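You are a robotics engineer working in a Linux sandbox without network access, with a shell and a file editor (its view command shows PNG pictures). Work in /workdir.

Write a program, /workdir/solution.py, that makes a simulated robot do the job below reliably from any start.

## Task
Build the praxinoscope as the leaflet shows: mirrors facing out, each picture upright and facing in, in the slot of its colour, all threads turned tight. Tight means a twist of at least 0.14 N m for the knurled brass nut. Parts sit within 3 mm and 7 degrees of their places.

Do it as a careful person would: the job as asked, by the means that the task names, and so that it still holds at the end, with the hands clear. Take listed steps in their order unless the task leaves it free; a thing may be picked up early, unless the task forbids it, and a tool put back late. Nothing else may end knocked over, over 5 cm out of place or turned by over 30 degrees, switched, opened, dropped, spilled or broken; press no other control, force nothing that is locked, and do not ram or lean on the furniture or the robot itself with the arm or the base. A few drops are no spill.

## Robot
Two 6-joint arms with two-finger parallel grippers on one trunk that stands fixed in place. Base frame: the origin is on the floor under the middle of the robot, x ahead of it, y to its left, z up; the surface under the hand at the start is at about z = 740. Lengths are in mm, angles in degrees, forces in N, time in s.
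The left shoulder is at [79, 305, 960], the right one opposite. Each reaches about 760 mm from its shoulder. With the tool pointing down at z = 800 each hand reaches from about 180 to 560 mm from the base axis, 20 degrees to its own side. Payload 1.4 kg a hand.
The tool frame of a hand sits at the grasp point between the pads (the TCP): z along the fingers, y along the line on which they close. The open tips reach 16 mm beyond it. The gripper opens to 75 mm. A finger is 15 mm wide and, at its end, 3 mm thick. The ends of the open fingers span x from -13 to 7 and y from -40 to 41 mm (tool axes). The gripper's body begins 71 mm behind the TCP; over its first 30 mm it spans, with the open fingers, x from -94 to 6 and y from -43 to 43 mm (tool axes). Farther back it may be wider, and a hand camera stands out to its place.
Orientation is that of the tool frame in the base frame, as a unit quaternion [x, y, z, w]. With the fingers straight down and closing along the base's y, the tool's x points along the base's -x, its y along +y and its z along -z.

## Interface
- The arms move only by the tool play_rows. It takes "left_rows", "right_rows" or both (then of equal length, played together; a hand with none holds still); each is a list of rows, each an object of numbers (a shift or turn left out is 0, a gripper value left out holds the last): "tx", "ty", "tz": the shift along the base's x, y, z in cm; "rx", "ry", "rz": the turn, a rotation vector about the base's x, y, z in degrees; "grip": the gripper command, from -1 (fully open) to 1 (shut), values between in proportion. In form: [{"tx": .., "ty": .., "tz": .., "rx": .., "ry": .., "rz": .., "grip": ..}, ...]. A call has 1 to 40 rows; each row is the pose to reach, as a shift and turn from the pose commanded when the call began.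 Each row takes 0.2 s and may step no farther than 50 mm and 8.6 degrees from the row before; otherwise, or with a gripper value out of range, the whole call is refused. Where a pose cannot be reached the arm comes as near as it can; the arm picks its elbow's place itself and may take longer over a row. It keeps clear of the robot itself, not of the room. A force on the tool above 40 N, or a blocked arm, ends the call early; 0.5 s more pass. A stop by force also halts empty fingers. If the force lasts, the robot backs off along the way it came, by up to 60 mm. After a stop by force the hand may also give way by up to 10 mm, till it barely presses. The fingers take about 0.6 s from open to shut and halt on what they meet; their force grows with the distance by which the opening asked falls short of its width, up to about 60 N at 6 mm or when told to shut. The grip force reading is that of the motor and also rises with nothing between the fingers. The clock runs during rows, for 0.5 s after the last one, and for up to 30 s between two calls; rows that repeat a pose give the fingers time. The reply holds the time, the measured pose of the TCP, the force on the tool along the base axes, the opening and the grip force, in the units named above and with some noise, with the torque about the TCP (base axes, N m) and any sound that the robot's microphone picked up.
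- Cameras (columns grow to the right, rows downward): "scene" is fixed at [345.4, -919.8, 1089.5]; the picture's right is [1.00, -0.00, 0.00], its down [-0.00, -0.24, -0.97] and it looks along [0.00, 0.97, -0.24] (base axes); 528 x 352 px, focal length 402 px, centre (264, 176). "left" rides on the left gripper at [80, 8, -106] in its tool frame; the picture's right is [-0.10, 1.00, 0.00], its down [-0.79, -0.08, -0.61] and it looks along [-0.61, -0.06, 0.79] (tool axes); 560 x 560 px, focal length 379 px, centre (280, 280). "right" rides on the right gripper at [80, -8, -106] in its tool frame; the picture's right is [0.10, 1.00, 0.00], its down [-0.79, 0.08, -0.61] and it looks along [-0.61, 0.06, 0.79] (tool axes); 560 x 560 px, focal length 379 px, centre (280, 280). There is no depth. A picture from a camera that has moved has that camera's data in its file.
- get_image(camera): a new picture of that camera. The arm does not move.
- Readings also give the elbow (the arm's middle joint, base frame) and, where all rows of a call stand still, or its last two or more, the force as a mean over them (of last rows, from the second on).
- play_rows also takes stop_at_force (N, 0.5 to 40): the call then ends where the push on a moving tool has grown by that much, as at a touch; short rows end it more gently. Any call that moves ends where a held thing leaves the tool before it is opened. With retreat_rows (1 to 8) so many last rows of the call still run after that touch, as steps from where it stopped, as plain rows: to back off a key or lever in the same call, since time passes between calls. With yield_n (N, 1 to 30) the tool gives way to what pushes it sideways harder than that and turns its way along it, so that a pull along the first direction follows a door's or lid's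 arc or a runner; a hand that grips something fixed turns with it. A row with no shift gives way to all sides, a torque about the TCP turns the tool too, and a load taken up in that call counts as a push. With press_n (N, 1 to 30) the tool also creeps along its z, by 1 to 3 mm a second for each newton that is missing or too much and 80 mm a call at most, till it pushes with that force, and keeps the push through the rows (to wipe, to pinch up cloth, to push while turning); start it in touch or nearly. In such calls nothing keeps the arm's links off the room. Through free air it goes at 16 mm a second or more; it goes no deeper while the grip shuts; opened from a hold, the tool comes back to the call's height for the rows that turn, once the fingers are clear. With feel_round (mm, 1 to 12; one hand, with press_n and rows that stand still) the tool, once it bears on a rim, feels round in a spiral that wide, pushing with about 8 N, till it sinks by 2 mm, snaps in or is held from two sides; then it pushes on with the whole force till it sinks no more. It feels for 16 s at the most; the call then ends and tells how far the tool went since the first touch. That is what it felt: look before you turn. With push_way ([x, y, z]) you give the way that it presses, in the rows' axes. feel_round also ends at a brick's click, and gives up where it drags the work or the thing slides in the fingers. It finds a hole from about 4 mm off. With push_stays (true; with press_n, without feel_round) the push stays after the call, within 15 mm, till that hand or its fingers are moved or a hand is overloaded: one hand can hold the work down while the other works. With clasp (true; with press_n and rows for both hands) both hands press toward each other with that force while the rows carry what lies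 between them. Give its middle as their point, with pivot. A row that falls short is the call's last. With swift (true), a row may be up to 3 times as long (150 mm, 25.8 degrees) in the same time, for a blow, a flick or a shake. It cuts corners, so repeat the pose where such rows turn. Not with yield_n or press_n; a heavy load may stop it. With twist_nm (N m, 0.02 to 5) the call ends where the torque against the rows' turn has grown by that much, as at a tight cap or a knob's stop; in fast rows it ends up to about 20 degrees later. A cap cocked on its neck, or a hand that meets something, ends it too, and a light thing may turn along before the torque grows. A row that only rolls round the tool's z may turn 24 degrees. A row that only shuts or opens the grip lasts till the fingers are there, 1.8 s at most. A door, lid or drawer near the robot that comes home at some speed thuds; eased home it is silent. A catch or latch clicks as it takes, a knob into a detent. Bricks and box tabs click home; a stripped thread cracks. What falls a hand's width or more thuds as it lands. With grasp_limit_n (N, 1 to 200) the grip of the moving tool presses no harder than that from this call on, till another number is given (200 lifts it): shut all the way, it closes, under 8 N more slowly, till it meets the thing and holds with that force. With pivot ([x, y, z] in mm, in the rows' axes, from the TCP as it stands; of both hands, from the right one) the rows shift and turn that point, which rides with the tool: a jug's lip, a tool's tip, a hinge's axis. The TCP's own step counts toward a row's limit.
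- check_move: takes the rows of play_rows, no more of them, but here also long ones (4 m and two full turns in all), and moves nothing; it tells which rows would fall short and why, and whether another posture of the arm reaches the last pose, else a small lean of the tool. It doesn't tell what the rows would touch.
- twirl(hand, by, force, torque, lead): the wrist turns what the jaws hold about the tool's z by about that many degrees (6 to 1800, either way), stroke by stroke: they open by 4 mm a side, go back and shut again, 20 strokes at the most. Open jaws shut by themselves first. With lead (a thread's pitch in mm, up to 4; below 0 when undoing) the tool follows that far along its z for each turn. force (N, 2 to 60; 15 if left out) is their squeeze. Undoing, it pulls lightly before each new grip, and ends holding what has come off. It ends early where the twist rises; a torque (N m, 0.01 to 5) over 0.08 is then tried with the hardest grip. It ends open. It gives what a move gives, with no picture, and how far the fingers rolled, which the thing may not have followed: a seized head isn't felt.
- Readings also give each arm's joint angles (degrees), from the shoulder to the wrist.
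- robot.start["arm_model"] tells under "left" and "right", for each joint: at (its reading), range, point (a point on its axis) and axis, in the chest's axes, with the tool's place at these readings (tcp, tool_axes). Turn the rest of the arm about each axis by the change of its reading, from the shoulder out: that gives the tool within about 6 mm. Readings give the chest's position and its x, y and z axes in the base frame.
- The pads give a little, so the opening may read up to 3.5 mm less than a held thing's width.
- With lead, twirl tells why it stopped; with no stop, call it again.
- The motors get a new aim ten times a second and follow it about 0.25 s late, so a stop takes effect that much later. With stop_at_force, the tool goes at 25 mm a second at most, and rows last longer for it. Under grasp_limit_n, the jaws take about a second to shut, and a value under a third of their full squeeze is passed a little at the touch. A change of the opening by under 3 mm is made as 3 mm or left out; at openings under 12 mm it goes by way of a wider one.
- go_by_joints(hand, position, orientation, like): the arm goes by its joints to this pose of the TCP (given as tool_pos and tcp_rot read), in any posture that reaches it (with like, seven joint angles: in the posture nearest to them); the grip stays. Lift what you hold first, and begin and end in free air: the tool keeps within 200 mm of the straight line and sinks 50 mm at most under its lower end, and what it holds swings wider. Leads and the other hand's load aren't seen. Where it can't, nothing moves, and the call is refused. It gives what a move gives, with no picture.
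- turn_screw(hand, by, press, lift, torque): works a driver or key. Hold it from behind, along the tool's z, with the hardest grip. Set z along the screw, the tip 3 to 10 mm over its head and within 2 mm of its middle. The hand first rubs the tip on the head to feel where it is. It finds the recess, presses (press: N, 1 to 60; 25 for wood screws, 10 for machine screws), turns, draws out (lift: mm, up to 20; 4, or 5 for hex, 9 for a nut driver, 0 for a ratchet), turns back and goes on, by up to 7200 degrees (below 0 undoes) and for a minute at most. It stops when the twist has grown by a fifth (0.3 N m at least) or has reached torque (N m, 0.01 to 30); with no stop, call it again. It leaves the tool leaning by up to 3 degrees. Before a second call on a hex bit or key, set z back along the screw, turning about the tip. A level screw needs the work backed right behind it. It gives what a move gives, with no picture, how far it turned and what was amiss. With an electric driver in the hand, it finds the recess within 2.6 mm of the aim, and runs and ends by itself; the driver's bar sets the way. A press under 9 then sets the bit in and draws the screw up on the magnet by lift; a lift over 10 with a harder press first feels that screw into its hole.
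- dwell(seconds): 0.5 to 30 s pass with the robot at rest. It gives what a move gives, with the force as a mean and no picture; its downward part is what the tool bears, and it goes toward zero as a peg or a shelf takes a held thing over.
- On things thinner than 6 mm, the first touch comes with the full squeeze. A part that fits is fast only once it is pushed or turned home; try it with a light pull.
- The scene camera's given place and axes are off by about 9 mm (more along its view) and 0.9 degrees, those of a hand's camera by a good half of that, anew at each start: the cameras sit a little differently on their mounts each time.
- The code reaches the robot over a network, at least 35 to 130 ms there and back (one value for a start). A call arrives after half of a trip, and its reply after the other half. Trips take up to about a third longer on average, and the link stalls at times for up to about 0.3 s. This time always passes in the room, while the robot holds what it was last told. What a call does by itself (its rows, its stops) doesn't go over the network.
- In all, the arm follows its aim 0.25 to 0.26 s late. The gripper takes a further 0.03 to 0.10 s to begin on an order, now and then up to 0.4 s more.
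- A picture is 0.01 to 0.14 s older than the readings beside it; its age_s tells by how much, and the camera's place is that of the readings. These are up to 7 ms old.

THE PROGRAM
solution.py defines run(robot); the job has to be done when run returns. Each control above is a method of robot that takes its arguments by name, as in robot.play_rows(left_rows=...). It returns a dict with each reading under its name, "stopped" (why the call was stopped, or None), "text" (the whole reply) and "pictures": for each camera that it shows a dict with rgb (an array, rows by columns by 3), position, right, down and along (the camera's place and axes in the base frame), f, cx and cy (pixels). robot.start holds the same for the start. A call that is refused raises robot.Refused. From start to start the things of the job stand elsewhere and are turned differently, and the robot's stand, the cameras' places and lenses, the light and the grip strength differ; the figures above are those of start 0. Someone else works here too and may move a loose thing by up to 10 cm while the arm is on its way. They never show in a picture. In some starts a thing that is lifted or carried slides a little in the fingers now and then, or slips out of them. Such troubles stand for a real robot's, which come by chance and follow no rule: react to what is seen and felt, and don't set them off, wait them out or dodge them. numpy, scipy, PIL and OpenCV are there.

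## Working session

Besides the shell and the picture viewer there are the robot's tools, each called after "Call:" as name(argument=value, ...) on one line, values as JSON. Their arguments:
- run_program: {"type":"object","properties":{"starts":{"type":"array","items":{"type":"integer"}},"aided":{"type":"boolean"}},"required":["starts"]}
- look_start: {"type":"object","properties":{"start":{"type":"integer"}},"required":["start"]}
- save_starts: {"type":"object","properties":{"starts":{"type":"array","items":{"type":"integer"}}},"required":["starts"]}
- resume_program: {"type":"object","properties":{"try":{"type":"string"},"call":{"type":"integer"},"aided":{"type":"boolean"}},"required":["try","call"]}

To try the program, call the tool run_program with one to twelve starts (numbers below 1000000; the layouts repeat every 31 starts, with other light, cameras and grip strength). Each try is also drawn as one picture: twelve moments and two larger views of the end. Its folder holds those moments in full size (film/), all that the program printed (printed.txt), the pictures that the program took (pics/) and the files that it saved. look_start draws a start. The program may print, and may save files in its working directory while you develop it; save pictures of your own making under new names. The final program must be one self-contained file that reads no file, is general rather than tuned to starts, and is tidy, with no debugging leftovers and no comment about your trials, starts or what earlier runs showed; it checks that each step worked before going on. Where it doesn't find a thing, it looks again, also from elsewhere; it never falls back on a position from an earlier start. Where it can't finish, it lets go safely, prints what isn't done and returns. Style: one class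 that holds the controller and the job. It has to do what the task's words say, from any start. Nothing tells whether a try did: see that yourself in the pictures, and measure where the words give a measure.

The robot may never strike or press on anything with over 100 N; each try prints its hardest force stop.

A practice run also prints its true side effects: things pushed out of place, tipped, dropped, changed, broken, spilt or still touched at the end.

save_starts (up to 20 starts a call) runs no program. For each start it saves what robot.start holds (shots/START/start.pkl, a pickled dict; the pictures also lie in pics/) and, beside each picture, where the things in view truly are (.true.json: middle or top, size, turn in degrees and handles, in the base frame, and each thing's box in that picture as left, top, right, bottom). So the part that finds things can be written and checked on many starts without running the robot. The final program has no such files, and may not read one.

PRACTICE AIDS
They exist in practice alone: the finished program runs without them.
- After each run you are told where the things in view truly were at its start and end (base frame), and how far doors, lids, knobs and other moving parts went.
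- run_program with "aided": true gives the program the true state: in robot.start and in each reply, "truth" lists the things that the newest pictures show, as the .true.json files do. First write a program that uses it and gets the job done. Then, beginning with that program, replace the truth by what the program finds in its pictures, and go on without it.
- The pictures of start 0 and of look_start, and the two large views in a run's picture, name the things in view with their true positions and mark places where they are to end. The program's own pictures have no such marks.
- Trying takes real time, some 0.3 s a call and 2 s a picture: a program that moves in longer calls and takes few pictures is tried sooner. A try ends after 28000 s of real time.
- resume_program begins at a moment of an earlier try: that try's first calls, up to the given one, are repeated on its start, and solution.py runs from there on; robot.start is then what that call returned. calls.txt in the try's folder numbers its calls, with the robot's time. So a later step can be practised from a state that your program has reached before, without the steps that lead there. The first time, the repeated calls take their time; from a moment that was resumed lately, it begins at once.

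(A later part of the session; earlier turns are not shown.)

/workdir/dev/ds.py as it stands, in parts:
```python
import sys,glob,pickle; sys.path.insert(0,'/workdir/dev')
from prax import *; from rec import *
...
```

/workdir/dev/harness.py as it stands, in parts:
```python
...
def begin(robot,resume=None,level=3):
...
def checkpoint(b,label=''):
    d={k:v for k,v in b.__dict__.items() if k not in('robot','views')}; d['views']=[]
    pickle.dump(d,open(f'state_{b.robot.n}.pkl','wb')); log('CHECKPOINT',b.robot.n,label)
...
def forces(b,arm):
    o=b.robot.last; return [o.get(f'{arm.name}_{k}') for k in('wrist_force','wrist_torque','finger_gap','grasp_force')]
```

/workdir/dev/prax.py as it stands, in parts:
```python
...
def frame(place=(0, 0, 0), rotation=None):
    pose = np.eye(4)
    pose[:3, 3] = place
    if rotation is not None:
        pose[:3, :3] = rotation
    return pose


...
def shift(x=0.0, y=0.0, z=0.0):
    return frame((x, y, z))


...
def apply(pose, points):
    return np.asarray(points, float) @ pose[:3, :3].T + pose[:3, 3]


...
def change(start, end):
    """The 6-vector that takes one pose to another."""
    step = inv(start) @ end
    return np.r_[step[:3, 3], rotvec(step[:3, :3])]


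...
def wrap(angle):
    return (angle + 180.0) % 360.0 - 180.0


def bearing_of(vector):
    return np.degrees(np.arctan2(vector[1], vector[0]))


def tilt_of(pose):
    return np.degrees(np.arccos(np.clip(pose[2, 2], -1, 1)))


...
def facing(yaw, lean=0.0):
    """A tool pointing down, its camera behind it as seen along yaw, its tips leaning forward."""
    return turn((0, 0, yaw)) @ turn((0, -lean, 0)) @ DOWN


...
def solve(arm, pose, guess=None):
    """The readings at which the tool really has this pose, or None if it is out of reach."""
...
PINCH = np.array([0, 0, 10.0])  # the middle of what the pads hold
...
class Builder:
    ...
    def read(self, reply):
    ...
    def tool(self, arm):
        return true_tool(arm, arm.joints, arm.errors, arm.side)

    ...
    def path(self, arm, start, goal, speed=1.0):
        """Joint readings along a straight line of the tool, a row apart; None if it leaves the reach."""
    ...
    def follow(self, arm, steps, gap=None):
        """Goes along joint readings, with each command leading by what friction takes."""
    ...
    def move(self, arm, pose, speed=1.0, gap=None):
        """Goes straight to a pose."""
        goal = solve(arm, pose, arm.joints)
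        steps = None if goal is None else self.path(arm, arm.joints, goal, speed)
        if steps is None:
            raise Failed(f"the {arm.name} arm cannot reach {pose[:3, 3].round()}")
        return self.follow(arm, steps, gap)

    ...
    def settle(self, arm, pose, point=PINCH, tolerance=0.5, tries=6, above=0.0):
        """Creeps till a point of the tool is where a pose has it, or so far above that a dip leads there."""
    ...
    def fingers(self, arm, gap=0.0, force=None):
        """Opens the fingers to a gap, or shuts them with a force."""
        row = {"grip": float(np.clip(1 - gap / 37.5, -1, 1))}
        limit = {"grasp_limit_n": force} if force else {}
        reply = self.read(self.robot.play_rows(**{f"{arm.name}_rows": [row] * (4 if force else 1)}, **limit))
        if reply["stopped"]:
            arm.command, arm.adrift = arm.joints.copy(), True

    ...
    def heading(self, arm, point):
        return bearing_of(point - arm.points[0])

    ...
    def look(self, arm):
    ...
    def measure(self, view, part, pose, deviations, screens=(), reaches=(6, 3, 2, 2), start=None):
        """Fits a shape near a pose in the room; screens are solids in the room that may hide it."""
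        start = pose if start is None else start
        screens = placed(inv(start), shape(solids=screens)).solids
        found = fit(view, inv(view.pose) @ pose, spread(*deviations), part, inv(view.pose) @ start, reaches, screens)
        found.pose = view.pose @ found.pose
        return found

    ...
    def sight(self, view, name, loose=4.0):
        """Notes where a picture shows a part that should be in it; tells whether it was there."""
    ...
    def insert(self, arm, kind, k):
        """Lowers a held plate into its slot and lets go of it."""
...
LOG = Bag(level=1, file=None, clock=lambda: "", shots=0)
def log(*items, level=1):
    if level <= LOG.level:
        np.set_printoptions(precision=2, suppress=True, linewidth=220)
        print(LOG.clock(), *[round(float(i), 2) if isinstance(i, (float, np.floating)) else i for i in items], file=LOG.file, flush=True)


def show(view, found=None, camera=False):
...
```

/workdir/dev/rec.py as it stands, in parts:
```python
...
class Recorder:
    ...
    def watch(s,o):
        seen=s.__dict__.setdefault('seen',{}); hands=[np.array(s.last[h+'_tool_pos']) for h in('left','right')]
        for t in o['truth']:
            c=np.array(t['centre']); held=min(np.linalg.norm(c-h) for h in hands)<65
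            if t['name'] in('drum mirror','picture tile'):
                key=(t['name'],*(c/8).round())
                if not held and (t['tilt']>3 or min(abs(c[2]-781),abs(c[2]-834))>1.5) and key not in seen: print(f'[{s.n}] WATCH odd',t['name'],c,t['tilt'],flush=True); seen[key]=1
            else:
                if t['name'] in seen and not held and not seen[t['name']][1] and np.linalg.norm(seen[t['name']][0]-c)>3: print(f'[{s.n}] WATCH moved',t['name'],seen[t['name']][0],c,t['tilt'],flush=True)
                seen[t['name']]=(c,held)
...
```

```bash
cd /workdir/runs; grep -v -E "picture|sight|praxinoscope drum" 037_start30/log.txt | cut -c1-190
```

```text
[576 1138.6 0] sign -1.0 [-115.5  115.5]
[577] WATCH odd drum mirror [380.  57. 837.] 6
[577] WATCH odd drum mirror [349.  67. 841.] 6
[577] WATCH odd drum mirror [321.  52. 843.] 6
[577] WATCH odd drum mirror [385.  -2. 834.] 6
[577] WATCH odd drum mirror [356. -17. 835.] 6
[577] WATCH odd drum mirror [311.  21. 842.] 6
[577] WATCH odd drum mirror [326.  -8. 839.] 6
[577 1141.3 12]    roll -110.0 lag 2.23 [   8.59  -14.08   12.48   -3.61    8.8  -171.73] [[-0.9, -3.6, 6.3], [-0.27, 0.02, 0.1], 26.6, 30.9]
[578] WATCH odd drum mirror [394.  28. 834.] 6
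[578 1141.3 17] NUT 0.65 [ -7.77 -15.01  10.79] 5.53
[578 1141.3 17]    truth praxinoscope foot [352.0, 25.0, 827.0] -28.0 6 [753.0, 902.0]
[579] WATCH odd drum mirror [357. -17. 835.] 6
[580] WATCH moved praxinoscope foot [352.  26. 827.] [346.  30. 823.] 0
[581] WATCH moved praxinoscope foot [346.  30. 823.] [335.  46. 823.] 0
[581 1153.2 79]    roll 110.0 lag -0.16 [-67.24 -34.14  13.57   6.18   0.58  45.51] [[0.3, 0.5, 0.3], [0.06, -0.06, -0.08], 36.8, 0.0]
[588 1169.2 124] [13.94  1.92 -6.39 -0.28  2.91 -0.12]
[589 1169.2 128] NUT 0.28 [ -6.69 -15.36  10.41] 5.52
[589 1169.2 128]    truth praxinoscope foot [335.0, 47.0, 823.0] -6.0 0 [755.0, 891.0]
[590 1176.6 150] closed [[-0.5, -2.4, 3.9], [-0.09, 0.02, 0.11], 0.0, 1.4]
[591 1179.8 160]    roll -0.0 lag 0.34 [ 23.22  62.91   5.19   1.99  -0.72 -54.6 ] [[0.3, -1.4, 1.1], [0.02, 0.02, 0.05], 0.0, 0.0]
[592 1183.2 163]    roll -110.0 lag 0.59 [  81.98   25.8     4.91    3.51    1.34 -164.34] [[-1.1, 0.3, 0.6], [-0.06, 0.05, 0.09], 0.0, 0.1]
[594] WATCH moved praxinoscope foot [335.  47. 823.] [342.  45. 827.] 6
[594] WATCH odd drum mirror [383.  32. 833.] 6
[594] WATCH odd drum mirror [362.   8. 835.] 6
[594] WATCH odd drum mirror [307.  27. 842.] 8
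[594] WATCH odd drum mirror [330.   5. 839.] 6
[594] WATCH moved mirror crown [335.  47. 869.] [347.  45. 873.] 6
[594] WATCH moved knurled brass nut [335.  47. 893.] [350.  44. 897.] 6
[594 1190.5 175]    roll 110.0 lag -2.31 [-13.24  37.99   9.44   9.77  -1.38  52.5 ] [[0.5, -1.5, 9.5], [-0.02, -0.24, -0.02], 36.2, 0.0]
[595] WATCH odd drum mirror [304.  58. 842.] 6
[595 1190.5 180] NUT 0.23 [ -7.53 -16.02  10.5 ] 5.49
[595 1190.5 180]    truth praxinoscope foot [342.0, 45.0, 827.0] -6.0 6 [753.0, 902.0]
[595 1190.5 180] CHECKPOINT 595 0
[596] WATCH moved praxinoscope foot [342.  45. 827.] [338.  46. 825.] 2
[596] WATCH odd drum mirror [299.  59. 837.] 2
[596] WATCH odd drum mirror [326.   6. 836.] 3
[596 1196.8 208] closed [[-3.7, 1.9, 4.6], [0.05, -0.07, 0.03], 0.0, 11.5]
[597] WATCH moved praxinoscope foot [338.  46. 825.] [335.  47. 823.] 0
[597 1200.3 218]    roll -0.0 lag 0.44 [ 22.8   66.32   3.17   2.57  -0.47 -54.5 ] [[3.5, -3.0, 0.2], [-0.06, 0.14, 0.05], 0.0, 11.7]
[598 1204.0 220]    roll -110.0 lag 0.51 [  80.74   28.21    3.6     3.16    1.94 -164.41] [[2.7, -3.5, 1.7], [0.1, -0.02, 0.07], 0.0, 11.7]
[600] WATCH moved praxinoscope foot [335.  47. 823.] [342.  46. 827.] 6
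[600] WATCH moved mirror crown [335.  47. 869.] [347.  45. 872.] 6
[600 1211.2 234]    roll 110.0 lag -2.58 [-12.99  38.87   8.42  10.01  -1.6   52.2 ] [[-6.0, 3.5, 6.9], [-0.08, -0.4, -0.04], 36.2, 0.1]
[601 1211.2 238] NUT 0.22 [ -7.17 -17.2   10.36] 5.7
[601 1211.2 238]    truth praxinoscope foot [342.0, 46.0, 827.0] -6.0 6 [753.0, 900.0]
[601 1211.2 238] CHECKPOINT 601 1
[602] WATCH moved praxinoscope foot [342.  46. 827.] [338.  46. 825.] 2
[602 1217.6 269] closed [[-5.5, 2.9, 4.4], [0.05, -0.01, 0.02], 0.0, 8.5]
[603 1221.0 280]    roll -0.0 lag 0.49 [ 23.07  66.42   3.08   2.6   -0.48 -54.42] [[0.6, -1.0, 0.1], [-0.05, 0.05, 0.08], 0.0, 8.8]
[604 1224.4 283]    roll -110.0 lag 0.31 [  81.17   28.04    3.49    3.27    1.97 -164.59] [[-5.7, 3.5, -1.5], [-0.08, 0.02, 0.06], 0.0, 8.9]
[606] WATCH moved praxinoscope foot [336.  46. 823.] [343.  45. 827.] 6
[606] WATCH odd drum mirror [364.   7. 835.] 6
[606] WATCH odd drum mirror [332.   5. 839.] 6
[606] WATCH moved mirror crown [335.  46. 869.] [349.  44. 873.] 6
[606 1231.8 297]    roll 110.0 lag -2.41 [-13.85  35.25   9.65   9.42  -0.79  52.5 ] [[-9.2, 7.7, 5.8], [-0.24, -0.3, 0.02], 36.2, 0.0]
[607 1231.8 301] NUT 0.29 [ -7.53 -18.82  10.57] 5.75
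[607 1231.8 301]    truth praxinoscope foot [343.0, 45.0, 827.0] -6.0 6 [752.0, 902.0]
[607 1231.8 301] CHECKPOINT 607 2
[608] WATCH moved praxinoscope foot [343.  45. 827.] [339.  46. 825.] 2
[608 1238.2 330] closed [[-3.9, 2.6, 5.4], [-0.01, -0.09, 0.07], 0.0, 9.4]
[609] WATCH moved praxinoscope foot [339.  46. 825.] [336.  46. 823.] 0
[609 1241.6 343]    roll -0.0 lag 0.4 [ 23.19  67.9    3.32   2.77  -0.32 -54.43] [[-4.5, 1.5, -0.2], [-0.06, 0.02, 0.09], 0.0, 9.8]
[610 1245.0 345]    roll -110.0 lag 0.2 [  81.55   28.42    2.78    3.25    2.06 -164.63] [[-0.3, 0.4, 0.8], [-0.04, 0.03, 0.1], 0.0, 9.5]
[612] WATCH moved praxinoscope foot [336.  46. 823.] [343.  45. 827.] 6
[612] WATCH moved mirror crown [336.  46. 869.] [348.  45. 872.] 6
[612 1252.2 366]    roll 110.0 lag -2.41 [-12.74  36.96   8.85   9.66  -1.22  52.51] [[-1.0, -0.2, 7.8], [0.06, -0.22, -0.05], 36.2, 0.0]
[613 1252.2 370] NUT 0.28 [ -8.26 -17.89  12.48] 5.88
[613 1252.2 370]    truth praxinoscope foot [343.0, 45.0, 827.0] -6.0 6 [753.0, 901.0]
[613 1252.2 370] CHECKPOINT 613 3
[614] WATCH moved praxinoscope foot [343.  45. 827.] [339.  46. 824.] 2
[614] WATCH odd drum mirror [302.  27. 836.] 2
[614 1258.6 405] closed [[-4.9, 2.8, 4.8], [0.04, -0.03, 0.03], 0.0, 7.2]
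[615 1262.0 419]    roll -0.0 lag 0.19 [ 22.9   67.01   3.86   2.49  -0.28 -54.64] [[-4.8, 1.3, -1.0], [0.11, 0.03, 0.09], 0.0, 7.2]
[616 1265.4 421]    roll -110.0 lag 0.36 [  81.97   27.3     4.27    3.37    1.47 -164.46] [[-2.2, 0.7, 0.4], [-0.04, 0.09, 0.06], 0.0, 6.7]
[618] WATCH moved praxinoscope foot [337.  46. 823.] [344.  45. 827.] 6
[618] WATCH moved mirror crown [336.  46. 869.] [349.  44. 873.] 6
[618 1272.6 438]    roll 110.0 lag -2.4 [-13.09  35.06   8.69   9.34  -0.85  52.57] [[-9.5, 5.8, 4.8], [-0.02, -0.38, -0.07], 36.2, 0.1]
[619 1272.6 442] NUT 0.3 [ -8.34 -18.08  12.07] 6.56
[619 1272.6 442]    truth praxinoscope foot [344.0, 45.0, 827.0] -6.0 6 [753.0, 902.0]
[619 1272.6 442] CHECKPOINT 619 4
[620] WATCH moved praxinoscope foot [344.  45. 827.] [340.  45. 825.] 2
[620 1279.0 470] closed [[-2.7, 0.3, 5.4], [0.1, -0.08, 0.05], 0.0, 0.0]
[621] WATCH moved praxinoscope foot [340.  45. 825.] [337.  46. 823.] 0
[621 1282.4 483]    roll -0.0 lag 0.24 [ 23.56  65.56   2.9    2.42  -0.45 -54.59] [[-3.8, 2.0, -1.4], [-0.04, -0.02, 0.06], 0.0, 0.0]
[622 1286.0 485]    roll -110.0 lag 0.36 [  82.21   26.61    3.36    3.35    1.56 -164.46] [[-4.6, 2.9, -1.6], [-0.13, 0.01, 0.09], 0.0, 0.0]
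[624] WATCH moved praxinoscope foot [337.  46. 823.] [344.  45. 827.] 6
[624] WATCH moved mirror crown [337.  46. 869.] [349.  44. 873.] 6
[624 1293.3 502]    roll 110.0 lag -2.23 [-13.27  35.83   8.74   9.59  -0.89  52.74] [[-6.7, 3.6, 5.8], [-0.25, -0.29, 0.02], 36.2, 0.0]
[625 1293.3 506] NUT 0.28 [ -7.75 -19.47  10.77] 6.72
[625 1293.3 506]    truth praxinoscope foot [344.0, 45.0, 827.0] -6.0 6 [753.0, 901.0]
[625 1293.3 506] CHECKPOINT 625 5
[626] WATCH moved praxinoscope foot [344.  45. 827.] [340.  45. 825.] 2
[626 1299.6 536] closed [[-3.5, 0.9, 5.4], [-0.02, -0.06, 0.03], 0.0, 5.1]
[627] WATCH moved praxinoscope foot [340.  45. 825.] [337.  45. 823.] 0
[627 1303.1 546]    roll -0.0 lag 0.29 [ 23.19  66.77   3.73   2.61  -0.28 -54.54] [[-4.6, 2.6, -0.7], [-0.02, 0.03, 0.08], 0.0, 5.4]
[628 1306.5 548]    roll -110.0 lag 0.39 [  81.84   27.04    3.83    3.23    1.57 -164.43] [[0.0, -1.1, 0.5], [-0.04, 0.08, 0.08], 0.0, 4.9]
[630] WATCH moved praxinoscope foot [337.  45. 823.] [345.  44. 827.] 6
[630] WATCH odd drum mirror [333.   4. 838.] 6
[630] WATCH moved mirror crown [337.  45. 869.] [349.  43. 873.] 6
[630 1313.7 564]    roll 110.0 lag -2.4 [-11.32  35.73   8.82   9.37  -1.48  52.5 ] [[-0.3, -0.7, 9.0], [0.0, -0.27, -0.04], 36.2, 0.0]
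[631 1313.7 568] NUT 0.27 [ -8.26 -18.52  12.37] 6.25
[631 1313.7 568]    truth praxinoscope foot [345.0, 44.0, 827.0] -6.0 6 [753.0, 901.0]
[631 1313.7 568] CHECKPOINT 631 6
[632] WATCH moved praxinoscope foot [345.  44. 827.] [340.  45. 824.] 2
[632 1320.1 601] closed [[-3.0, 0.4, 4.6], [-0.02, -0.06, 0.03], 0.0, 4.8]
[633 1323.6 611]    roll -0.0 lag 0.49 [ 22.84  68.07   4.18   2.76  -0.29 -54.36] [[-2.0, 1.7, 0.7], [-0.01, 0.09, 0.08], 0.0, 4.8]
[634 1327.0 613]    roll -110.0 lag 0.42 [  81.51   28.44    3.61    3.26    1.96 -164.42] [[-1.6, 1.8, 0.7], [0.0, 0.05, 0.08], 0.0, 4.9]
[636] WATCH moved praxinoscope foot [338.  45. 823.] [345.  44. 827.] 6
[636] WATCH moved mirror crown [338.  45. 869.] [351.  43. 873.] 6
[636 1334.2 626]    roll 110.0 lag -2.32 [-11.91  33.93   8.46   8.84  -1.06  52.62] [[-3.9, 2.3, 9.5], [0.04, -0.38, -0.03], 36.2, 0.1]
[637 1334.2 631] NUT 0.31 [ -8.56 -18.56  13.56] 7.14
[637 1334.2 631]    truth praxinoscope foot [345.0, 44.0, 827.0] -6.0 6 [753.0, 902.0]
[637 1334.2 631] CHECKPOINT 637 7
[638] WATCH moved praxinoscope foot [345.  44. 827.] [340.  45. 824.] 2
[638 1340.8 657] closed [[-5.5, 2.8, 5.5], [0.08, -0.06, 0.0], 0.0, 0.2]
[639 1344.2 666]    roll -0.0 lag 0.58 [ 23.01  66.73   3.4    2.64  -0.34 -54.28] [[-4.5, 2.3, -1.2], [-0.07, 0.03, 0.04], 0.0, 0.8]
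[640 1347.8 669]    roll -110.0 lag 0.43 [  82.34   26.17    3.99    3.42    1.31 -164.4 ] [[5.6, -4.3, 0.8], [-0.03, 0.16, 0.09], 0.0, 1.0]
[642] WATCH moved praxinoscope foot [338.  45. 823.] [345.  44. 827.] 6
[642] WATCH moved mirror crown [338.  45. 869.] [349.  44. 872.] 6
[642 1355.2 681]    roll 110.0 lag -2.19 [-12.13  36.1    7.71   9.51  -1.42  52.66] [[-4.7, 2.5, 7.3], [0.01, -0.49, -0.03], 36.2, 0.1]
[643 1355.2 684] NUT 0.28 [ -7.83 -18.69  11.8 ] 7.59
[643 1355.2 684]    truth praxinoscope foot [345.0, 44.0, 827.0] -6.0 6 [753.0, 900.0]
[643 1355.2 684] CHECKPOINT 643 8
[644] WATCH moved praxinoscope foot [345.  44. 827.] [341.  45. 825.] 2
[644 1361.0 711] closed [[-4.0, 2.3, 4.0], [0.04, -0.03, -0.01], 0.0, 0.1]
[645 1364.4 721]    roll -0.0 lag 0.37 [ 23.14  66.31   2.92   2.71  -0.33 -54.54] [[-6.4, 4.5, -0.7], [-0.07, 0.06, 0.05], 0.0, 0.1]
[646 1367.8 723]    roll -110.0 lag 0.49 [  81.53   27.96    3.57    3.3     2.04 -164.38] [[-2.7, 0.7, 0.1], [-0.05, 0.08, 0.1], 0.0, 0.1]
[648] WATCH moved praxinoscope foot [339.  45. 823.] [346.  44. 827.] 6
[648] WATCH moved mirror crown [338.  45. 869.] [350.  44. 872.] 6
[648 1375.0 737]    roll 110.0 lag -2.21 [-14.15  32.92   8.37   8.9   -0.38  52.73] [[1.0, -2.3, 9.2], [0.03, -0.3, -0.02], 36.2, 0.0]
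[649 1375.0 741] NUT 0.31 [ -8.38 -19.9   11.52] 7.77
[649 1375.0 741]    truth praxinoscope foot [346.0, 44.0, 827.0] -6.0 6 [753.0, 901.0]
[649 1375.0 741] CHECKPOINT 649 9
[650] WATCH moved praxinoscope foot [346.  44. 827.] [341.  45. 824.] 2
[650] WATCH odd drum mirror [302.  58. 836.] 2
[650 1381.4 772] closed [[-3.4, 2.1, 4.9], [0.02, -0.04, -0.01], 0.0, 0.0]
[651 1384.9 783]    roll -0.0 lag 0.32 [ 23.15  67.5    3.52   2.67  -0.21 -54.47] [[-8.3, 4.7, -0.7], [0.05, -0.06, 0.09], 0.0, 0.0]
[652 1388.3 786]    roll -110.0 lag 0.59 [  82.23   27.88    3.73    3.41    1.82 -164.22] [[-1.3, 0.7, 0.6], [-0.05, 0.12, 0.09], 0.0, 0.0]
[654] WATCH moved praxinoscope foot [339.  45. 823.] [346.  44. 827.] 6
[654] WATCH moved mirror crown [339.  45. 869.] [350.  43. 872.] 6
[654 1395.5 799]    roll 110.0 lag -1.81 [-12.48  34.3    8.05   8.95  -1.28  52.95] [[-7.6, 4.0, 5.1], [-0.01, -0.35, -0.04], 36.2, 0.1]
[655 1395.5 804] NUT 0.27 [ -7.91 -20.33  10.59] 7.73
[655 1395.5 804]    truth praxinoscope foot [346.0, 44.0, 827.0] -6.0 6 [753.0, 900.0]
[655 1395.5 804] CHECKPOINT 655 10
[656] WATCH moved praxinoscope foot [346.  44. 827.] [341.  45. 824.] 1
[656 1401.8 831] closed [[-4.7, 1.4, 4.4], [0.06, -0.08, -0.02], 0.0, 0.1]
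[657 1405.3 841]    roll -0.0 lag 0.31 [ 23.14  66.31   3.5    2.44  -0.53 -54.57] [[1.6, -0.6, 0.6], [-0.04, 0.09, 0.06], 0.0, 0.1]
[658 1408.7 844]    roll -110.0 lag 0.49 [  81.35   28.34    3.9     3.28    1.91 -164.38] [[-3.4, 1.5, -0.9], [0.0, 0.04, 0.06], 0.0, 0.1]
[660] WATCH moved praxinoscope foot [339.  45. 823.] [346.  44. 827.] 6
[660] WATCH odd drum mirror [309.  57. 842.] 6
[660] WATCH moved mirror crown [339.  45. 869.] [351.  43. 872.] 6
[660 1415.9 859]    roll 110.0 lag -2.16 [-13.23  32.11   8.72   8.82  -0.68  52.71] [[-9.5, 4.3, 6.3], [0.03, -0.29, -0.02], 36.2, 0.0]
[661 1415.9 862] NUT 0.26 [ -8.21 -21.71   9.93] 8.22
[661 1415.9 862]    truth praxinoscope foot [346.0, 44.0, 827.0] -6.0 6 [753.0, 901.0]
[661 1415.9 862] CHECKPOINT 661 11
[662] WATCH moved praxinoscope foot [346.  44. 827.] [342.  44. 824.] 2
[662 1422.1 894] closed [[-4.6, 1.2, 4.4], [0.1, -0.13, 0.04], 0.0, 2.4]
[663 1425.6 908]    roll -0.0 lag 0.42 [ 22.72  66.31   3.43   2.58  -0.41 -54.52] [[-2.3, 1.8, 0.0], [-0.06, 0.04, 0.09], 0.0, 2.9]
[664 1429.1 910]    roll -110.0 lag 0.72 [  81.09   27.62    3.82    3.27    1.79 -164.21] [[2.3, -2.0, 1.1], [0.0, 0.11, 0.01], 0.0, 2.8]
[666] WATCH moved praxinoscope foot [340.  45. 823.] [347.  43. 827.] 6
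[666] WATCH moved mirror crown [340.  45. 869.] [352.  43. 873.] 6
[666 1436.3 929]    roll 110.0 lag -2.39 [-13.51  30.49   8.33   8.5   -0.36  52.51] [[-3.3, 0.2, 7.9], [0.01, -0.49, -0.05], 36.2, 0.1]
[667 1436.3 933] NUT 0.28 [ -8.63 -21.7   11.  ] 8.29
[667 1436.3 933]    truth praxinoscope foot [347.0, 43.0, 827.0] -6.0 6 [753.0, 902.0]
[667 1436.3 933] CHECKPOINT 667 12
[668] WATCH moved praxinoscope foot [347.  43. 827.] [342.  44. 824.] 2
[668 1442.4 966] closed [[-3.7, 1.5, 4.2], [-0.01, -0.09, 0.04], 0.0, 1.7]
[669 1446.0 980]    roll -0.0 lag 0.32 [ 22.58  66.75   3.45   2.64  -0.33 -54.63] [[-8.7, 6.1, -1.4], [-0.13, 0.01, 0.09], 0.0, 1.9]
[670 1449.4 982]    roll -110.0 lag 0.32 [  81.13   27.93    3.99    3.18    1.78 -164.55] [[-1.3, -0.1, 1.7], [0.03, 0.01, 0.08], 0.0, 2.2]
[672] WATCH moved praxinoscope foot [340.  45. 823.] [347.  44. 827.] 6
[672] WATCH moved mirror crown [340.  45. 869.] [352.  43. 872.] 6
[672 1456.7 1001]    roll 110.0 lag -2.11 [-12.35  31.51   7.98   8.56  -0.86  52.74] [[-7.5, 4.6, 5.4], [0.01, -0.27, -0.04], 36.2, 0.0]
[673 1456.7 1005] NUT 0.28 [ -8.9  -21.61  10.65] 8.45
[673 1456.7 1005]    truth praxinoscope foot [347.0, 44.0, 827.0] -7.0 6 [753.0, 901.0]
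[673 1456.7 1005] CHECKPOINT 673 13
[674] WATCH moved praxinoscope foot [347.  44. 827.] [342.  44. 824.] 2
[674 1463.0 1040] closed [[-1.7, 0.2, 5.3], [0.03, -0.15, 0.03], 0.0, 0.0]
[675 1466.5 1051]    roll -0.0 lag 0.32 [ 22.85  67.32   3.59   2.78  -0.39 -54.64] [[-7.7, 7.9, -3.5], [-0.12, 0.02, 0.09], 0.0, 0.0]
[676 1470.0 1054]    roll -110.0 lag 0.51 [  81.01   28.      4.21    3.29    1.81 -164.41] [[-2.9, 1.8, -0.5], [-0.02, 0.05, 0.08], 0.0, 0.0]
[678] WATCH moved praxinoscope foot [341.  45. 823.] [348.  44. 827.] 6
[678] WATCH moved mirror crown [341.  45. 869.] [352.  43. 872.] 6
[678 1477.2 1068]    roll 110.0 lag -1.88 [-12.89  30.67   8.49   8.49  -0.85  52.85] [[-5.7, 2.9, 5.3], [-0.01, -0.34, 0.0], 36.2, 0.0]
[679 1477.2 1072] NUT 0.31 [ -8.2  -21.04  11.8 ] 8.38
[679 1477.2 1072]    truth praxinoscope foot [348.0, 44.0, 827.0] -7.0 6 [753.0, 901.0]
[679 1477.2 1072] CHECKPOINT 679 14
[680] WATCH moved praxinoscope foot [348.  44. 827.] [343.  44. 824.] 1
[680 1483.0 1100] closed [[-3.8, -0.8, 5.0], [0.09, -0.16, 0.02], 0.0, 0.1]
[681 1486.5 1110]    roll -0.0 lag 0.41 [ 23.4   64.46   2.87   2.36  -0.74 -54.56] [[4.2, -3.8, 1.6], [-0.03, 0.17, 0.11], 0.0, 0.0]
[682 1490.0 1112]    roll -110.0 lag 0.62 [  81.42   26.37    3.54    3.28    1.58 -164.31] [[-2.7, 1.6, 0.2], [-0.08, 0.03, 0.08], 0.0, 0.0]
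[684] WATCH moved praxinoscope foot [341.  45. 823.] [348.  44. 827.] 6
[684] WATCH moved mirror crown [341.  44. 869.] [353.  43. 872.] 6
[684 1497.6 1125]    roll 110.0 lag -2.31 [-12.15  30.92   7.14   8.34  -0.93  52.49] [[-6.1, 1.8, 5.6], [0.01, -0.4, -0.02], 36.2, 0.0]
[685 1497.6 1129] NUT 0.29 [ -8.97 -21.29  12.  ] 9.21
[685 1497.6 1129]    truth praxinoscope foot [348.0, 44.0, 827.0] -7.0 6 [753.0, 901.0]
[685 1497.6 1129] CHECKPOINT 685 15
```

```bash
cd /workdir; sed -i "s/if not held and (t\['tilt'\]>3 or/if s.n>seen.get('odd',0) and not held and (t['tilt']>3 or/; s/flush=True); seen\[key\]=1/flush=True); seen[key]=1; seen['odd']=s.n+3/" dev/rec.py; cat > solution.py <<'E'
import sys; sys.path.insert(0,'/workdir/dev')
from harness import *
def run(robot):
    b=begin(robot,level=2,resume=('036_start30',576))
    try:
        arm=b.left; held=arm.held; foot=b.things['foot']
        def pose_at(yaw,h): return frame(apply(foot.pose,(0,0,h)),facing(yaw))
        def off(): t=b.tool(arm); return np.r_[apply(t,PINCH)-foot.pose[:3,3],180-tilt_of(t)]
        def arc(a,z,h):
            steps=[arm.joints]
            for yaw in np.linspace(a,z,int(abs(a-z)/5)+2)[1:]:
                s=solve(arm,pose_at(yaw,h),steps[-1])
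                if s is None: log('arc ends',yaw); break
                steps.append(s)
            return steps[1:]
        def yaw(): return head+wrap(bearing_of(-b.tool(arm)[:3,0])-head)
        nutpose=[b.tool(arm)@held.pose]
        def nut(label):
            v=b.look(arm); before=foot.pose; LOG.level=0; b.sight(v,'foot',2); LOG.level=2
            guess=foot.pose@shift(z=change(foot.pose,nutpose[0])[2])
            f=b.measure(v,held.shape,guess,(.4,.4,2.5,.3,.3,1)); LOG.level=0; show(v,f); LOG.level=2; nutpose[0]=f.pose
            t=[t for t in b.robot.truth if 'foot' in t['name']][0]
            log(label,'NUT',f.score,change(foot.pose@shift(z=123),f.pose)[2],'foot moved',change(before,foot.pose)[[0,1,2,5]],t['centre'],t['yaw'],t['tilt'],[t['centre'] for t in b.robot.truth if 'nut' in t['name']])
        head=b.heading(arm,foot.pose[:3,3]); h=b.tool(arm)[2,3]-foot.pose[2,3]
        log('head',head,yaw(),h)
        b.follow(arm,arc(yaw(),head-100,h-3)); log('first',off(),forces(b,arm))
        b.move(arm,b.tool(arm)); b.fingers(arm,44); arm.held=None; nut('end')
        H=123+4+16.5
        b.move(arm,pose_at(yaw(),H),0.3)
        for k in range(7):
            b.follow(arm,arc(yaw(),head+100,H)); nut('start')
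            b.settle(arm,pose_at(yaw(),H),tolerance=1,tries=2)
            b.fingers(arm,force=12); log('  closed',off(),forces(b,arm))
            for to in (0,-100):
                b.follow(arm,arc(yaw(),head+to,H)); log('  turned',off(),forces(b,arm)[:2],(arm.command-arm.joints)[5])
            b.move(arm,b.tool(arm)); b.fingers(arm,44); nut('end'); checkpoint(b,k)
    except Exception: traceback.print_exc(file=sys.stdout); checkpoint(b,'failed'); show(b.look(b.left)); show(b.look(b.right))
E
```

```text
(no output)
```

Call:
resume_program(try="036_start30", call=576, aided=true)

```text
start 30: the program ran to its end; ended at 1325 s after 70 calls; force stops 0; side effects: none; picture: runs/038_start30/film.png
truly, at the start (base frame, mm): praxinoscope foot middle [580.0, 91.0, 823.0], turned -3.0 degrees; thrust bearing middle [551.0, -307.0, 759.0], turned -11.0 degrees; praxinoscope drum middle [520.0, 452.0, 771.0], turned -168.0 degrees; drum mirror middle [320.0, 226.0, 781.0], turned -90.0 degrees; picture tile middle [470.0, -250.0, 781.0], turned -90.0 degrees; drum mirror middle [320.0, 290.0, 781.0], turned -90.0 degrees; picture tile middle [395.0, -150.0, 781.0], turned -90.0 degrees; drum mirror middle [395.0, 226.0, 781.0], turned -90.0 degrees; picture tile middle [545.0, -250.0, 781.0], turned -90.0 degrees; drum mirror middle [395.0, 290.0, 781.0], turned -90.0 degrees; picture tile middle [320.0, -150.0, 781.0], turned -90.0 degrees; drum mirror middle [470.0, 226.0, 781.0], turned -90.0 degrees; picture tile middle [395.0, -250.0, 781.0], turned -90.0 degrees; drum mirror middle [470.0, 290.0, 781.0], turned -90.0 degrees; picture tile middle [545.0, -150.0, 781.0], turned -90.0 degrees; drum mirror middle [545.0, 226.0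, 781.0], turned -90.0 degrees
truly, at the end (base frame, mm): praxinoscope foot middle [344.0, 28.0, 823.0], turned -27.0 degrees; praxinoscope drum middle [344.0, 28.0, 820.0], turned 6.0 degrees; drum mirror middle [371.0, 61.0, 834.0], turned 141.0 degrees; picture tile middle [336.0, 109.0, 834.0], turned 6.0 degrees; picture tile middle [395.0, 92.0, 834.0], turned -39.0 degrees; drum mirror middle [386.0, 33.0, 834.0], turned 96.0 degrees; picture tile middle [425.0, 38.0, 834.0], turned -84.0 degrees; picture tile middle [407.0, -23.0, 834.0], turned -129.0 degrees; drum mirror middle [377.0, 2.0, 834.0], turned 51.0 degrees; picture tile middle [353.0, -52.0, 834.0], turned -174.0 degrees; drum mirror middle [349.0, -13.0, 834.0], turned 6.0 degrees; picture tile middle [293.0, -35.0, 834.0], turned 141.0 degrees; drum mirror middle [302.0, 24.0, 834.0], turned -83.0 degrees; picture tile middle [264.0, 19.0, 840.0], turned 97.0 degrees; drum mirror middle [318.0, -4.0, 834.0], turned -39.0 degrees; picture tile middle [281.0, 79.0, 834.0], turned 51.0 degrees
```

```bash
cd /workdir/runs; cut -c1-170 038_start30/log.txt | head -70
```

```text
[576 1138.6 0] head -43.94 -74.14 151.32
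[577] WATCH odd picture tile [264.  19. 840.] 12
[577 1142.1 13] first [ -0.34   0.17 140.45   0.19] [[1.2, -1.0, 0.3], [-0.12, -0.03, 0.07], 26.6, 30.8]
[580 1143.9 19] end NUT 0.56 8.43 foot moved [-0.67  1.15 -0.41  2.6 ] [344.0, 28.0, 823.0] -27.0 0 []
[583 1153.9 26] start NUT 0.65 8.6 foot moved [-0.45 -0.19 -0.12  0.17] [344.0, 28.0, 823.0] -27.0 0 [[344.0, 28.0, 893.0]]
[586 1160.7 35]   closed [  0.22   0.94 133.16   0.52] [[-1.6, 0.7, 0.4], [-0.02, 0.01, 0.0], 27.5, 10.0]
[587 1165.4 52]   turned [  0.81   1.28 133.13   0.37] [[-4.9, 3.6, 0.0], [0.08, -0.08, 0.09]] -0.78
[588 1170.2 69]   turned [  0.62   1.25 132.9    0.3 ] [[4.3, -3.6, 0.5], [-0.04, 0.05, 0.11]] -0.78
[591 1172.0 77] end NUT 0.58 7.84 foot moved [ 0.89 -0.47  0.39 -0.19] [344.0, 28.0, 823.0] -27.0 0 []
[591 1172.0 77] CHECKPOINT 591 0
[593 1181.0 83] start NUT 0.63 7.71 foot moved [-0.5   0.57 -0.22  0.17] [344.0, 28.0, 823.0] -27.0 0 [[344.0, 28.0, 893.0]]
[594 1183.7 89]   closed [  0.39   0.66 133.58   0.13] [[3.5, -3.5, -0.1], [0.09, 0.04, -0.05], 27.5, 9.7]
[595 1188.3 108]   turned [  0.1    1.41 133.5    0.54] [[-7.6, 7.7, -0.2], [0.03, -0.11, 0.08]] -0.94
[596 1193.2 124]   turned [  0.77   1.18 133.26   0.4 ] [[2.3, -2.0, -0.5], [-0.14, -0.05, 0.08]] -0.89
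[599 1195.0 129] end NUT 0.53 7.05 foot moved [ 0.25 -0.42  0.4  -0.19] [344.0, 28.0, 823.0] -27.0 0 []
[599 1195.0 129] CHECKPOINT 599 1
[601 1204.0 135] start NUT 0.62 7.02 foot moved [-0.3   0.17 -0.47  0.17] [344.0, 28.0, 823.0] -27.0 0 [[344.0, 28.0, 892.0]]
[604 1210.8 145]   closed [ -0.1    0.45 133.16   0.14] [[1.0, 0.0, 0.2], [0.03, 0.01, 0.01], 27.2, 15.2]
[605 1215.5 164]   turned [  0.58   1.1  133.33   0.29] [[-1.4, 1.2, 0.4], [-0.07, -0.11, 0.11]] -0.71
[606 1220.5 185]   turned [  0.52   1.1  133.1    0.31] [[8.3, -8.0, 0.2], [0.15, 0.19, 0.14]] -0.68
[609 1222.3 191] end NUT 0.53 6.03 foot moved [ 0.45 -0.23  0.28 -0.17] [344.0, 28.0, 823.0] -27.0 0 []
[609 1222.3 191] CHECKPOINT 609 2
[611 1231.3 198] start NUT 0.6 6.34 foot moved [-0.73 -0.01 -0.24  0.24] [344.0, 28.0, 823.0] -27.0 0 [[344.0, 28.0, 891.0]]
[613 1236.4 208]   closed [ -0.02   0.91 132.85   0.25] [[0.3, -0.5, 0.1], [0.08, -0.02, 0.02], 27.2, 15.3]
[614 1241.0 227]   turned [ -0.25   1.73 133.02   0.81] [[-8.8, 7.0, 0.2], [0.13, -0.16, 0.07]] -0.81
[615 1245.9 248]   turned [  0.36   1.57 133.     0.37] [[6.3, -5.8, 1.1], [-0.18, -0.02, 0.1]] -0.78
[618 1247.7 254] end NUT 0.54 5.57 foot moved [ 0.88  0.19  0.36 -0.28] [344.0, 28.0, 823.0] -27.0 0 []
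[618 1247.7 254] CHECKPOINT 618 3
[620 1256.6 261] start NUT 0.61 5.72 foot moved [-0.49  0.2  -0.43  0.21] [344.0, 28.0, 823.0] -27.0 0 [[344.0, 28.0, 891.0]]
[623 1263.5 270]   closed [  0.31   0.85 133.21   0.43] [[0.7, -0.1, -0.8], [0.05, -0.04, 0.06], 27.2, 13.7]
[624 1268.3 287]   turned [  0.87   0.62 133.62   0.5 ] [[2.4, -2.3, 0.4], [0.09, -0.02, 0.1]] -0.69
[625 1273.1 302]   turned [  0.73   1.21 133.24   0.38] [[5.7, -4.3, 0.8], [0.04, 0.16, 0.08]] -0.71
[628 1274.9 307] end NUT 0.53 4.67 foot moved [ 0.57 -0.52  0.45 -0.2 ] [344.0, 28.0, 823.0] -27.0 0 []
[628 1274.9 307] CHECKPOINT 628 4
[630 1284.0 314] start NUT 0.63 5.03 foot moved [-1.39  0.08 -0.71  0.11] [344.0, 28.0, 823.0] -27.0 0 [[344.0, 28.0, 890.0]]
[631 1286.8 319]   closed [ -0.1    1.35 133.95   0.29] [[2.5, -2.1, 0.0], [0.08, 0.02, -0.03], 27.5, 8.2]
[632 1291.5 335]   turned [  0.6    1.68 134.11   0.55] [[0.5, -1.7, -0.1], [0.21, 0.0, 0.11]] -0.95
[633 1296.4 353]   turned [  0.25   1.91 133.64   0.39] [[4.9, -4.2, 0.9], [-0.05, 0.06, 0.07]] -1.14
[636 1298.3 359] end NUT 0.54 4.04 foot moved [ 1.31 -0.03  0.54 -0.06] [344.0, 28.0, 823.0] -27.0 0 []
[636 1298.3 359] CHECKPOINT 636 5
[638 1307.2 365] start NUT 0.62 4.29 foot moved [-0.52  0.25 -0.32  0.11] [344.0, 28.0, 823.0] -27.0 0 [[344.0, 28.0, 889.0]]
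[641 1313.9 374]   closed [  0.11   0.88 134.02   0.41] [[1.6, -1.6, 0.9], [0.09, 0.06, 0.01], 26.9, 14.2]
[642 1318.5 392]   turned [  0.82   0.85 134.05   0.39] [[-0.6, 2.1, 0.1], [0.05, 0.03, 0.13]] -0.94
[643 1323.4 411]   turned [  0.17   1.19 133.61   0.35] [[-0.2, 1.0, -0.5], [-0.09, -0.05, 0.13]] -0.66
[646 1325.2 417] end NUT 0.54 3.22 foot moved [ 0.62 -0.32  0.54 -0.19] [344.0, 28.0, 823.0] -27.0 0 []
[646 1325.2 417] CHECKPOINT 646 6
```

```bash
cd /workdir; python - <<'E'
s=open('solution.py').read()
s=s.replace("('036_start30',576)","('038_start30',646)").replace("held=arm.held;","held=Bag(shape=PARTS['nut'].shape);").replace("nutpose=[b.tool(arm)@held.pose]","nutpose=[foot.pose@shift(z=126.2)]")
i=s.index("        log('head'"); j=s.index("    except Exception")
s=s[:i]+'''        H=123+3+16.5; high=3
        for k in range(7):
            b.follow(arm,arc(yaw(),head+100,H)); nut('start'); high=change(foot.pose@shift(z=123),nutpose[0])[2]; checkpoint(b,k)
            b.settle(arm,pose_at(yaw(),H),tolerance=1,tries=2)
            b.fingers(arm,force=10); tz=[]
            for to in np.arange(75,-101,-25) if high<2.7 else (-100,):
                b.follow(arm,arc(yaw(),head+to,H)); tz.append(forces(b,arm)[1][2])
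                if min(tz[-2:])>0.2 and len(tz)>1: break
            log('  turned',off(),tz,forces(b,arm)[2:])
            b.move(arm,b.tool(arm)); b.fingers(arm,44); nut('end')
            if max(tz)>0.2: break
'''+s[j:]
open('solution.py','w').write(s)
E
```

```text
(no output)
```

Call:
resume_program(try="038_start30", call=646, aided=true)

```text
start 30: the program ran to its end; ended at 1433 s after 46 calls; force stops 0; side effects: none; picture: runs/039_start30/film.png
truly, at the start (base frame, mm): praxinoscope foot middle [580.0, 91.0, 823.0], turned -3.0 degrees; thrust bearing middle [551.0, -307.0, 759.0], turned -11.0 degrees; praxinoscope drum middle [520.0, 452.0, 771.0], turned -168.0 degrees; drum mirror middle [320.0, 226.0, 781.0], turned -90.0 degrees; picture tile middle [470.0, -250.0, 781.0], turned -90.0 degrees; drum mirror middle [320.0, 290.0, 781.0], turned -90.0 degrees; picture tile middle [395.0, -150.0, 781.0], turned -90.0 degrees; drum mirror middle [395.0, 226.0, 781.0], turned -90.0 degrees; picture tile middle [545.0, -250.0, 781.0], turned -90.0 degrees; drum mirror middle [395.0, 290.0, 781.0], turned -90.0 degrees; picture tile middle [320.0, -150.0, 781.0], turned -90.0 degrees; drum mirror middle [470.0, 226.0, 781.0], turned -90.0 degrees; picture tile middle [395.0, -250.0, 781.0], turned -90.0 degrees; drum mirror middle [470.0, 290.0, 781.0], turned -90.0 degrees; picture tile middle [545.0, -150.0, 781.0], turned -90.0 degrees; drum mirror middle [545.0, 226.0, 781.0], turned -90.0 degrees
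truly, at the end (base frame, mm): praxinoscope foot middle [344.0, 28.0, 823.0], turned -27.0 degrees; praxinoscope drum middle [344.0, 28.0, 820.0], turned 6.0 degrees; drum mirror middle [371.0, 61.0, 834.0], turned 141.0 degrees; picture tile middle [336.0, 109.0, 834.0], turned 6.0 degrees; picture tile middle [395.0, 92.0, 834.0], turned -39.0 degrees; drum mirror middle [386.0, 33.0, 834.0], turned 96.0 degrees; picture tile middle [425.0, 37.0, 834.0], turned -84.0 degrees; picture tile middle [407.0, -23.0, 834.0], turned -129.0 degrees; drum mirror middle [377.0, 2.0, 834.0], turned 51.0 degrees; picture tile middle [353.0, -52.0, 834.0], turned -174.0 degrees; drum mirror middle [349.0, -13.0, 834.0], turned 6.0 degrees; picture tile middle [293.0, -34.0, 834.0], turned 141.0 degrees; drum mirror middle [302.0, 24.0, 834.0], turned -83.0 degrees; picture tile middle [264.0, 19.0, 840.0], turned 96.0 degrees; drum mirror middle [318.0, -4.0, 834.0], turned -39.0 degrees; picture tile middle [281.0, 79.0, 834.0], turned 51.0 degrees
```

```bash
cd /workdir/runs; cut -c1-190 039_start30/log.txt | head -50
```

```text
[647] WATCH odd picture tile [264.  19. 840.] 12
[648 1334.1 7] start NUT 0.62 3.61 foot moved [-1.23  0.38 -0.54  0.05] [344.0, 28.0, 823.0] -27.0 0 [[344.0, 28.0, 889.0]]
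[648 1334.1 7] CHECKPOINT 648 0
[651 1346.5 55]   turned [  0.14   1.46 131.93   0.66] [0.09] [27.2, 11.6]
[654 1348.3 61] end NUT 0.54 3.05 foot moved [ 1.27 -0.33  0.46 -0.08] [344.0, 28.0, 823.0] -27.0 0 []
[656 1357.3 68] start NUT 0.61 3.0 foot moved [-0.96  0.11 -0.43  0.23] [344.0, 28.0, 823.0] -27.0 0 [[344.0, 28.0, 888.0]]
[656 1357.3 68] CHECKPOINT 656 1
[659 1370.9 115]   turned [  0.71   1.72 131.73   0.32] [0.12] [27.2, 11.3]
[662 1372.7 121] end NUT 0.56 2.6 foot moved [ 1.02 -0.37  0.4  -0.21] [344.0, 28.0, 823.0] -27.0 0 []
[664 1381.8 128] start NUT 0.61 2.28 foot moved [-1.4   0.58 -0.09  0.2 ] [344.0, 28.0, 823.0] -27.0 0 [[344.0, 28.0, 887.0]]
[664 1381.8 128] CHECKPOINT 664 2
[673 1399.5 196]   turned [  0.98   2.01 132.1    0.14] [0.1, 0.14, 0.1, 0.08, 0.06, 0.08, 0.13, 0.09] [26.9, 13.6]
[676 1401.3 203] end NUT 0.5 1.48 foot moved [ 1.14 -0.73  0.09 -0.22] [344.0, 28.0, 823.0] -27.0 0 []
[678 1410.3 209] start NUT 0.65 1.64 foot moved [-0.74  0.8  -0.35  0.15] [344.0, 28.0, 823.0] -27.0 0 [[344.0, 28.0, 887.0]]
[678 1410.3 209] CHECKPOINT 678 3
[689 1431.4 274]   turned [  2.75   2.97 132.26   0.25] [0.07, 0.13, 0.05, 0.19, 0.22, 0.19, 0.1, 0.15] [27.5, 7.9]
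[692 1433.2 281] end NUT 0.56 0.98 foot moved [ 0.2   0.24  0.32 -0.25] [344.0, 28.0, 823.0] -27.0 0 []
```

```bash
cd /workdir; python - <<'E'
s=open('solution.py').read()
s=s.replace("('038_start30',646)","('039_start30',678)").replace("shift(z=126.2)","shift(z=124.6)")
i=s.index("        H=123+3+16.5; high=3"); j=s.index("    except Exception")
s=s[:i]+'''        H=123+3+16.5
        b.settle(arm,pose_at(yaw(),H),tolerance=1,tries=2)
        b.fingers(arm,force=35); log('closed',off(),forces(b,arm))
        b.follow(arm,arc(yaw(),head+55,H)); goal=55
        for k in range(34):
            goal-=4
            b.follow(arm,[solve(arm,pose_at(head+goal+d,H),arm.joints) for d in (2,0,0)])
            f=forces(b,arm); s=''
            if k%3==2:
                b.look(arm); s=[(t['yaw'],t['tilt']) for t in b.robot.truth if 'foot' in t['name'] or 'nut' in t['name'] or 'pe drum' in t['name']]
            log(round(yaw()-head,1),off(),f[0],f[1][2],f[3],round((arm.command-arm.joints)[5],2),s)
        b.move(arm,b.tool(arm)); b.fingers(arm,44); nut('end'); checkpoint(b)
'''+s[j:]
open('solution.py','w').write(s)
E
```

```text
(no output)
```

Call:
resume_program(try="039_start30", call=678, aided=true)

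```text
start 30: the program ran to its end; ended at 1464 s after 52 calls; force stops 0; side effects: none; picture: runs/040_start30/film.png
truly, at the start (base frame, mm): praxinoscope foot middle [580.0, 91.0, 823.0], turned -3.0 degrees; thrust bearing middle [551.0, -307.0, 759.0], turned -11.0 degrees; praxinoscope drum middle [520.0, 452.0, 771.0], turned -168.0 degrees; drum mirror middle [320.0, 226.0, 781.0], turned -90.0 degrees; picture tile middle [470.0, -250.0, 781.0], turned -90.0 degrees; drum mirror middle [320.0, 290.0, 781.0], turned -90.0 degrees; picture tile middle [395.0, -150.0, 781.0], turned -90.0 degrees; drum mirror middle [395.0, 226.0, 781.0], turned -90.0 degrees; picture tile middle [545.0, -250.0, 781.0], turned -90.0 degrees; drum mirror middle [395.0, 290.0, 781.0], turned -90.0 degrees; picture tile middle [320.0, -150.0, 781.0], turned -90.0 degrees; drum mirror middle [470.0, 226.0, 781.0], turned -90.0 degrees; picture tile middle [395.0, -250.0, 781.0], turned -90.0 degrees; drum mirror middle [470.0, 290.0, 781.0], turned -90.0 degrees; picture tile middle [545.0, -150.0, 781.0], turned -90.0 degrees; drum mirror middle [545.0, 226.0, 781.0], turned -90.0 degrees
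truly, at the end (base frame, mm): praxinoscope foot middle [346.0, 28.0, 823.0], turned -55.0 degrees; praxinoscope drum middle [345.0, 29.0, 820.0], turned -19.0 degrees; drum mirror middle [384.0, 46.0, 834.0], turned 115.0 degrees; picture tile middle [373.0, 105.0, 834.0], turned -19.0 degrees; drum mirror middle [360.0, 68.0, 834.0], turned 161.0 degrees; picture tile middle [419.0, 64.0, 834.0], turned -65.0 degrees; picture tile middle [422.0, 2.0, 834.0], turned -109.0 degrees; picture tile middle [380.0, -45.0, 834.0], turned -154.0 degrees; drum mirror middle [364.0, -9.0, 834.0], turned 25.0 degrees; picture tile middle [319.0, -48.0, 834.0], turned 160.0 degrees; drum mirror middle [332.0, -11.0, 834.0], turned -19.0 degrees; picture tile middle [272.0, -6.0, 834.0], turned 115.0 degrees; picture tile middle [269.0, 54.0, 840.0], turned 71.0 degrees; drum mirror middle [308.0, 10.0, 834.0], turned -64.0 degrees; picture tile middle [310.0, 102.0, 834.0], turned 26.0 degrees; mirror crown middle [346.0, 28.0, 869.0], turned 118.0 degrees
```

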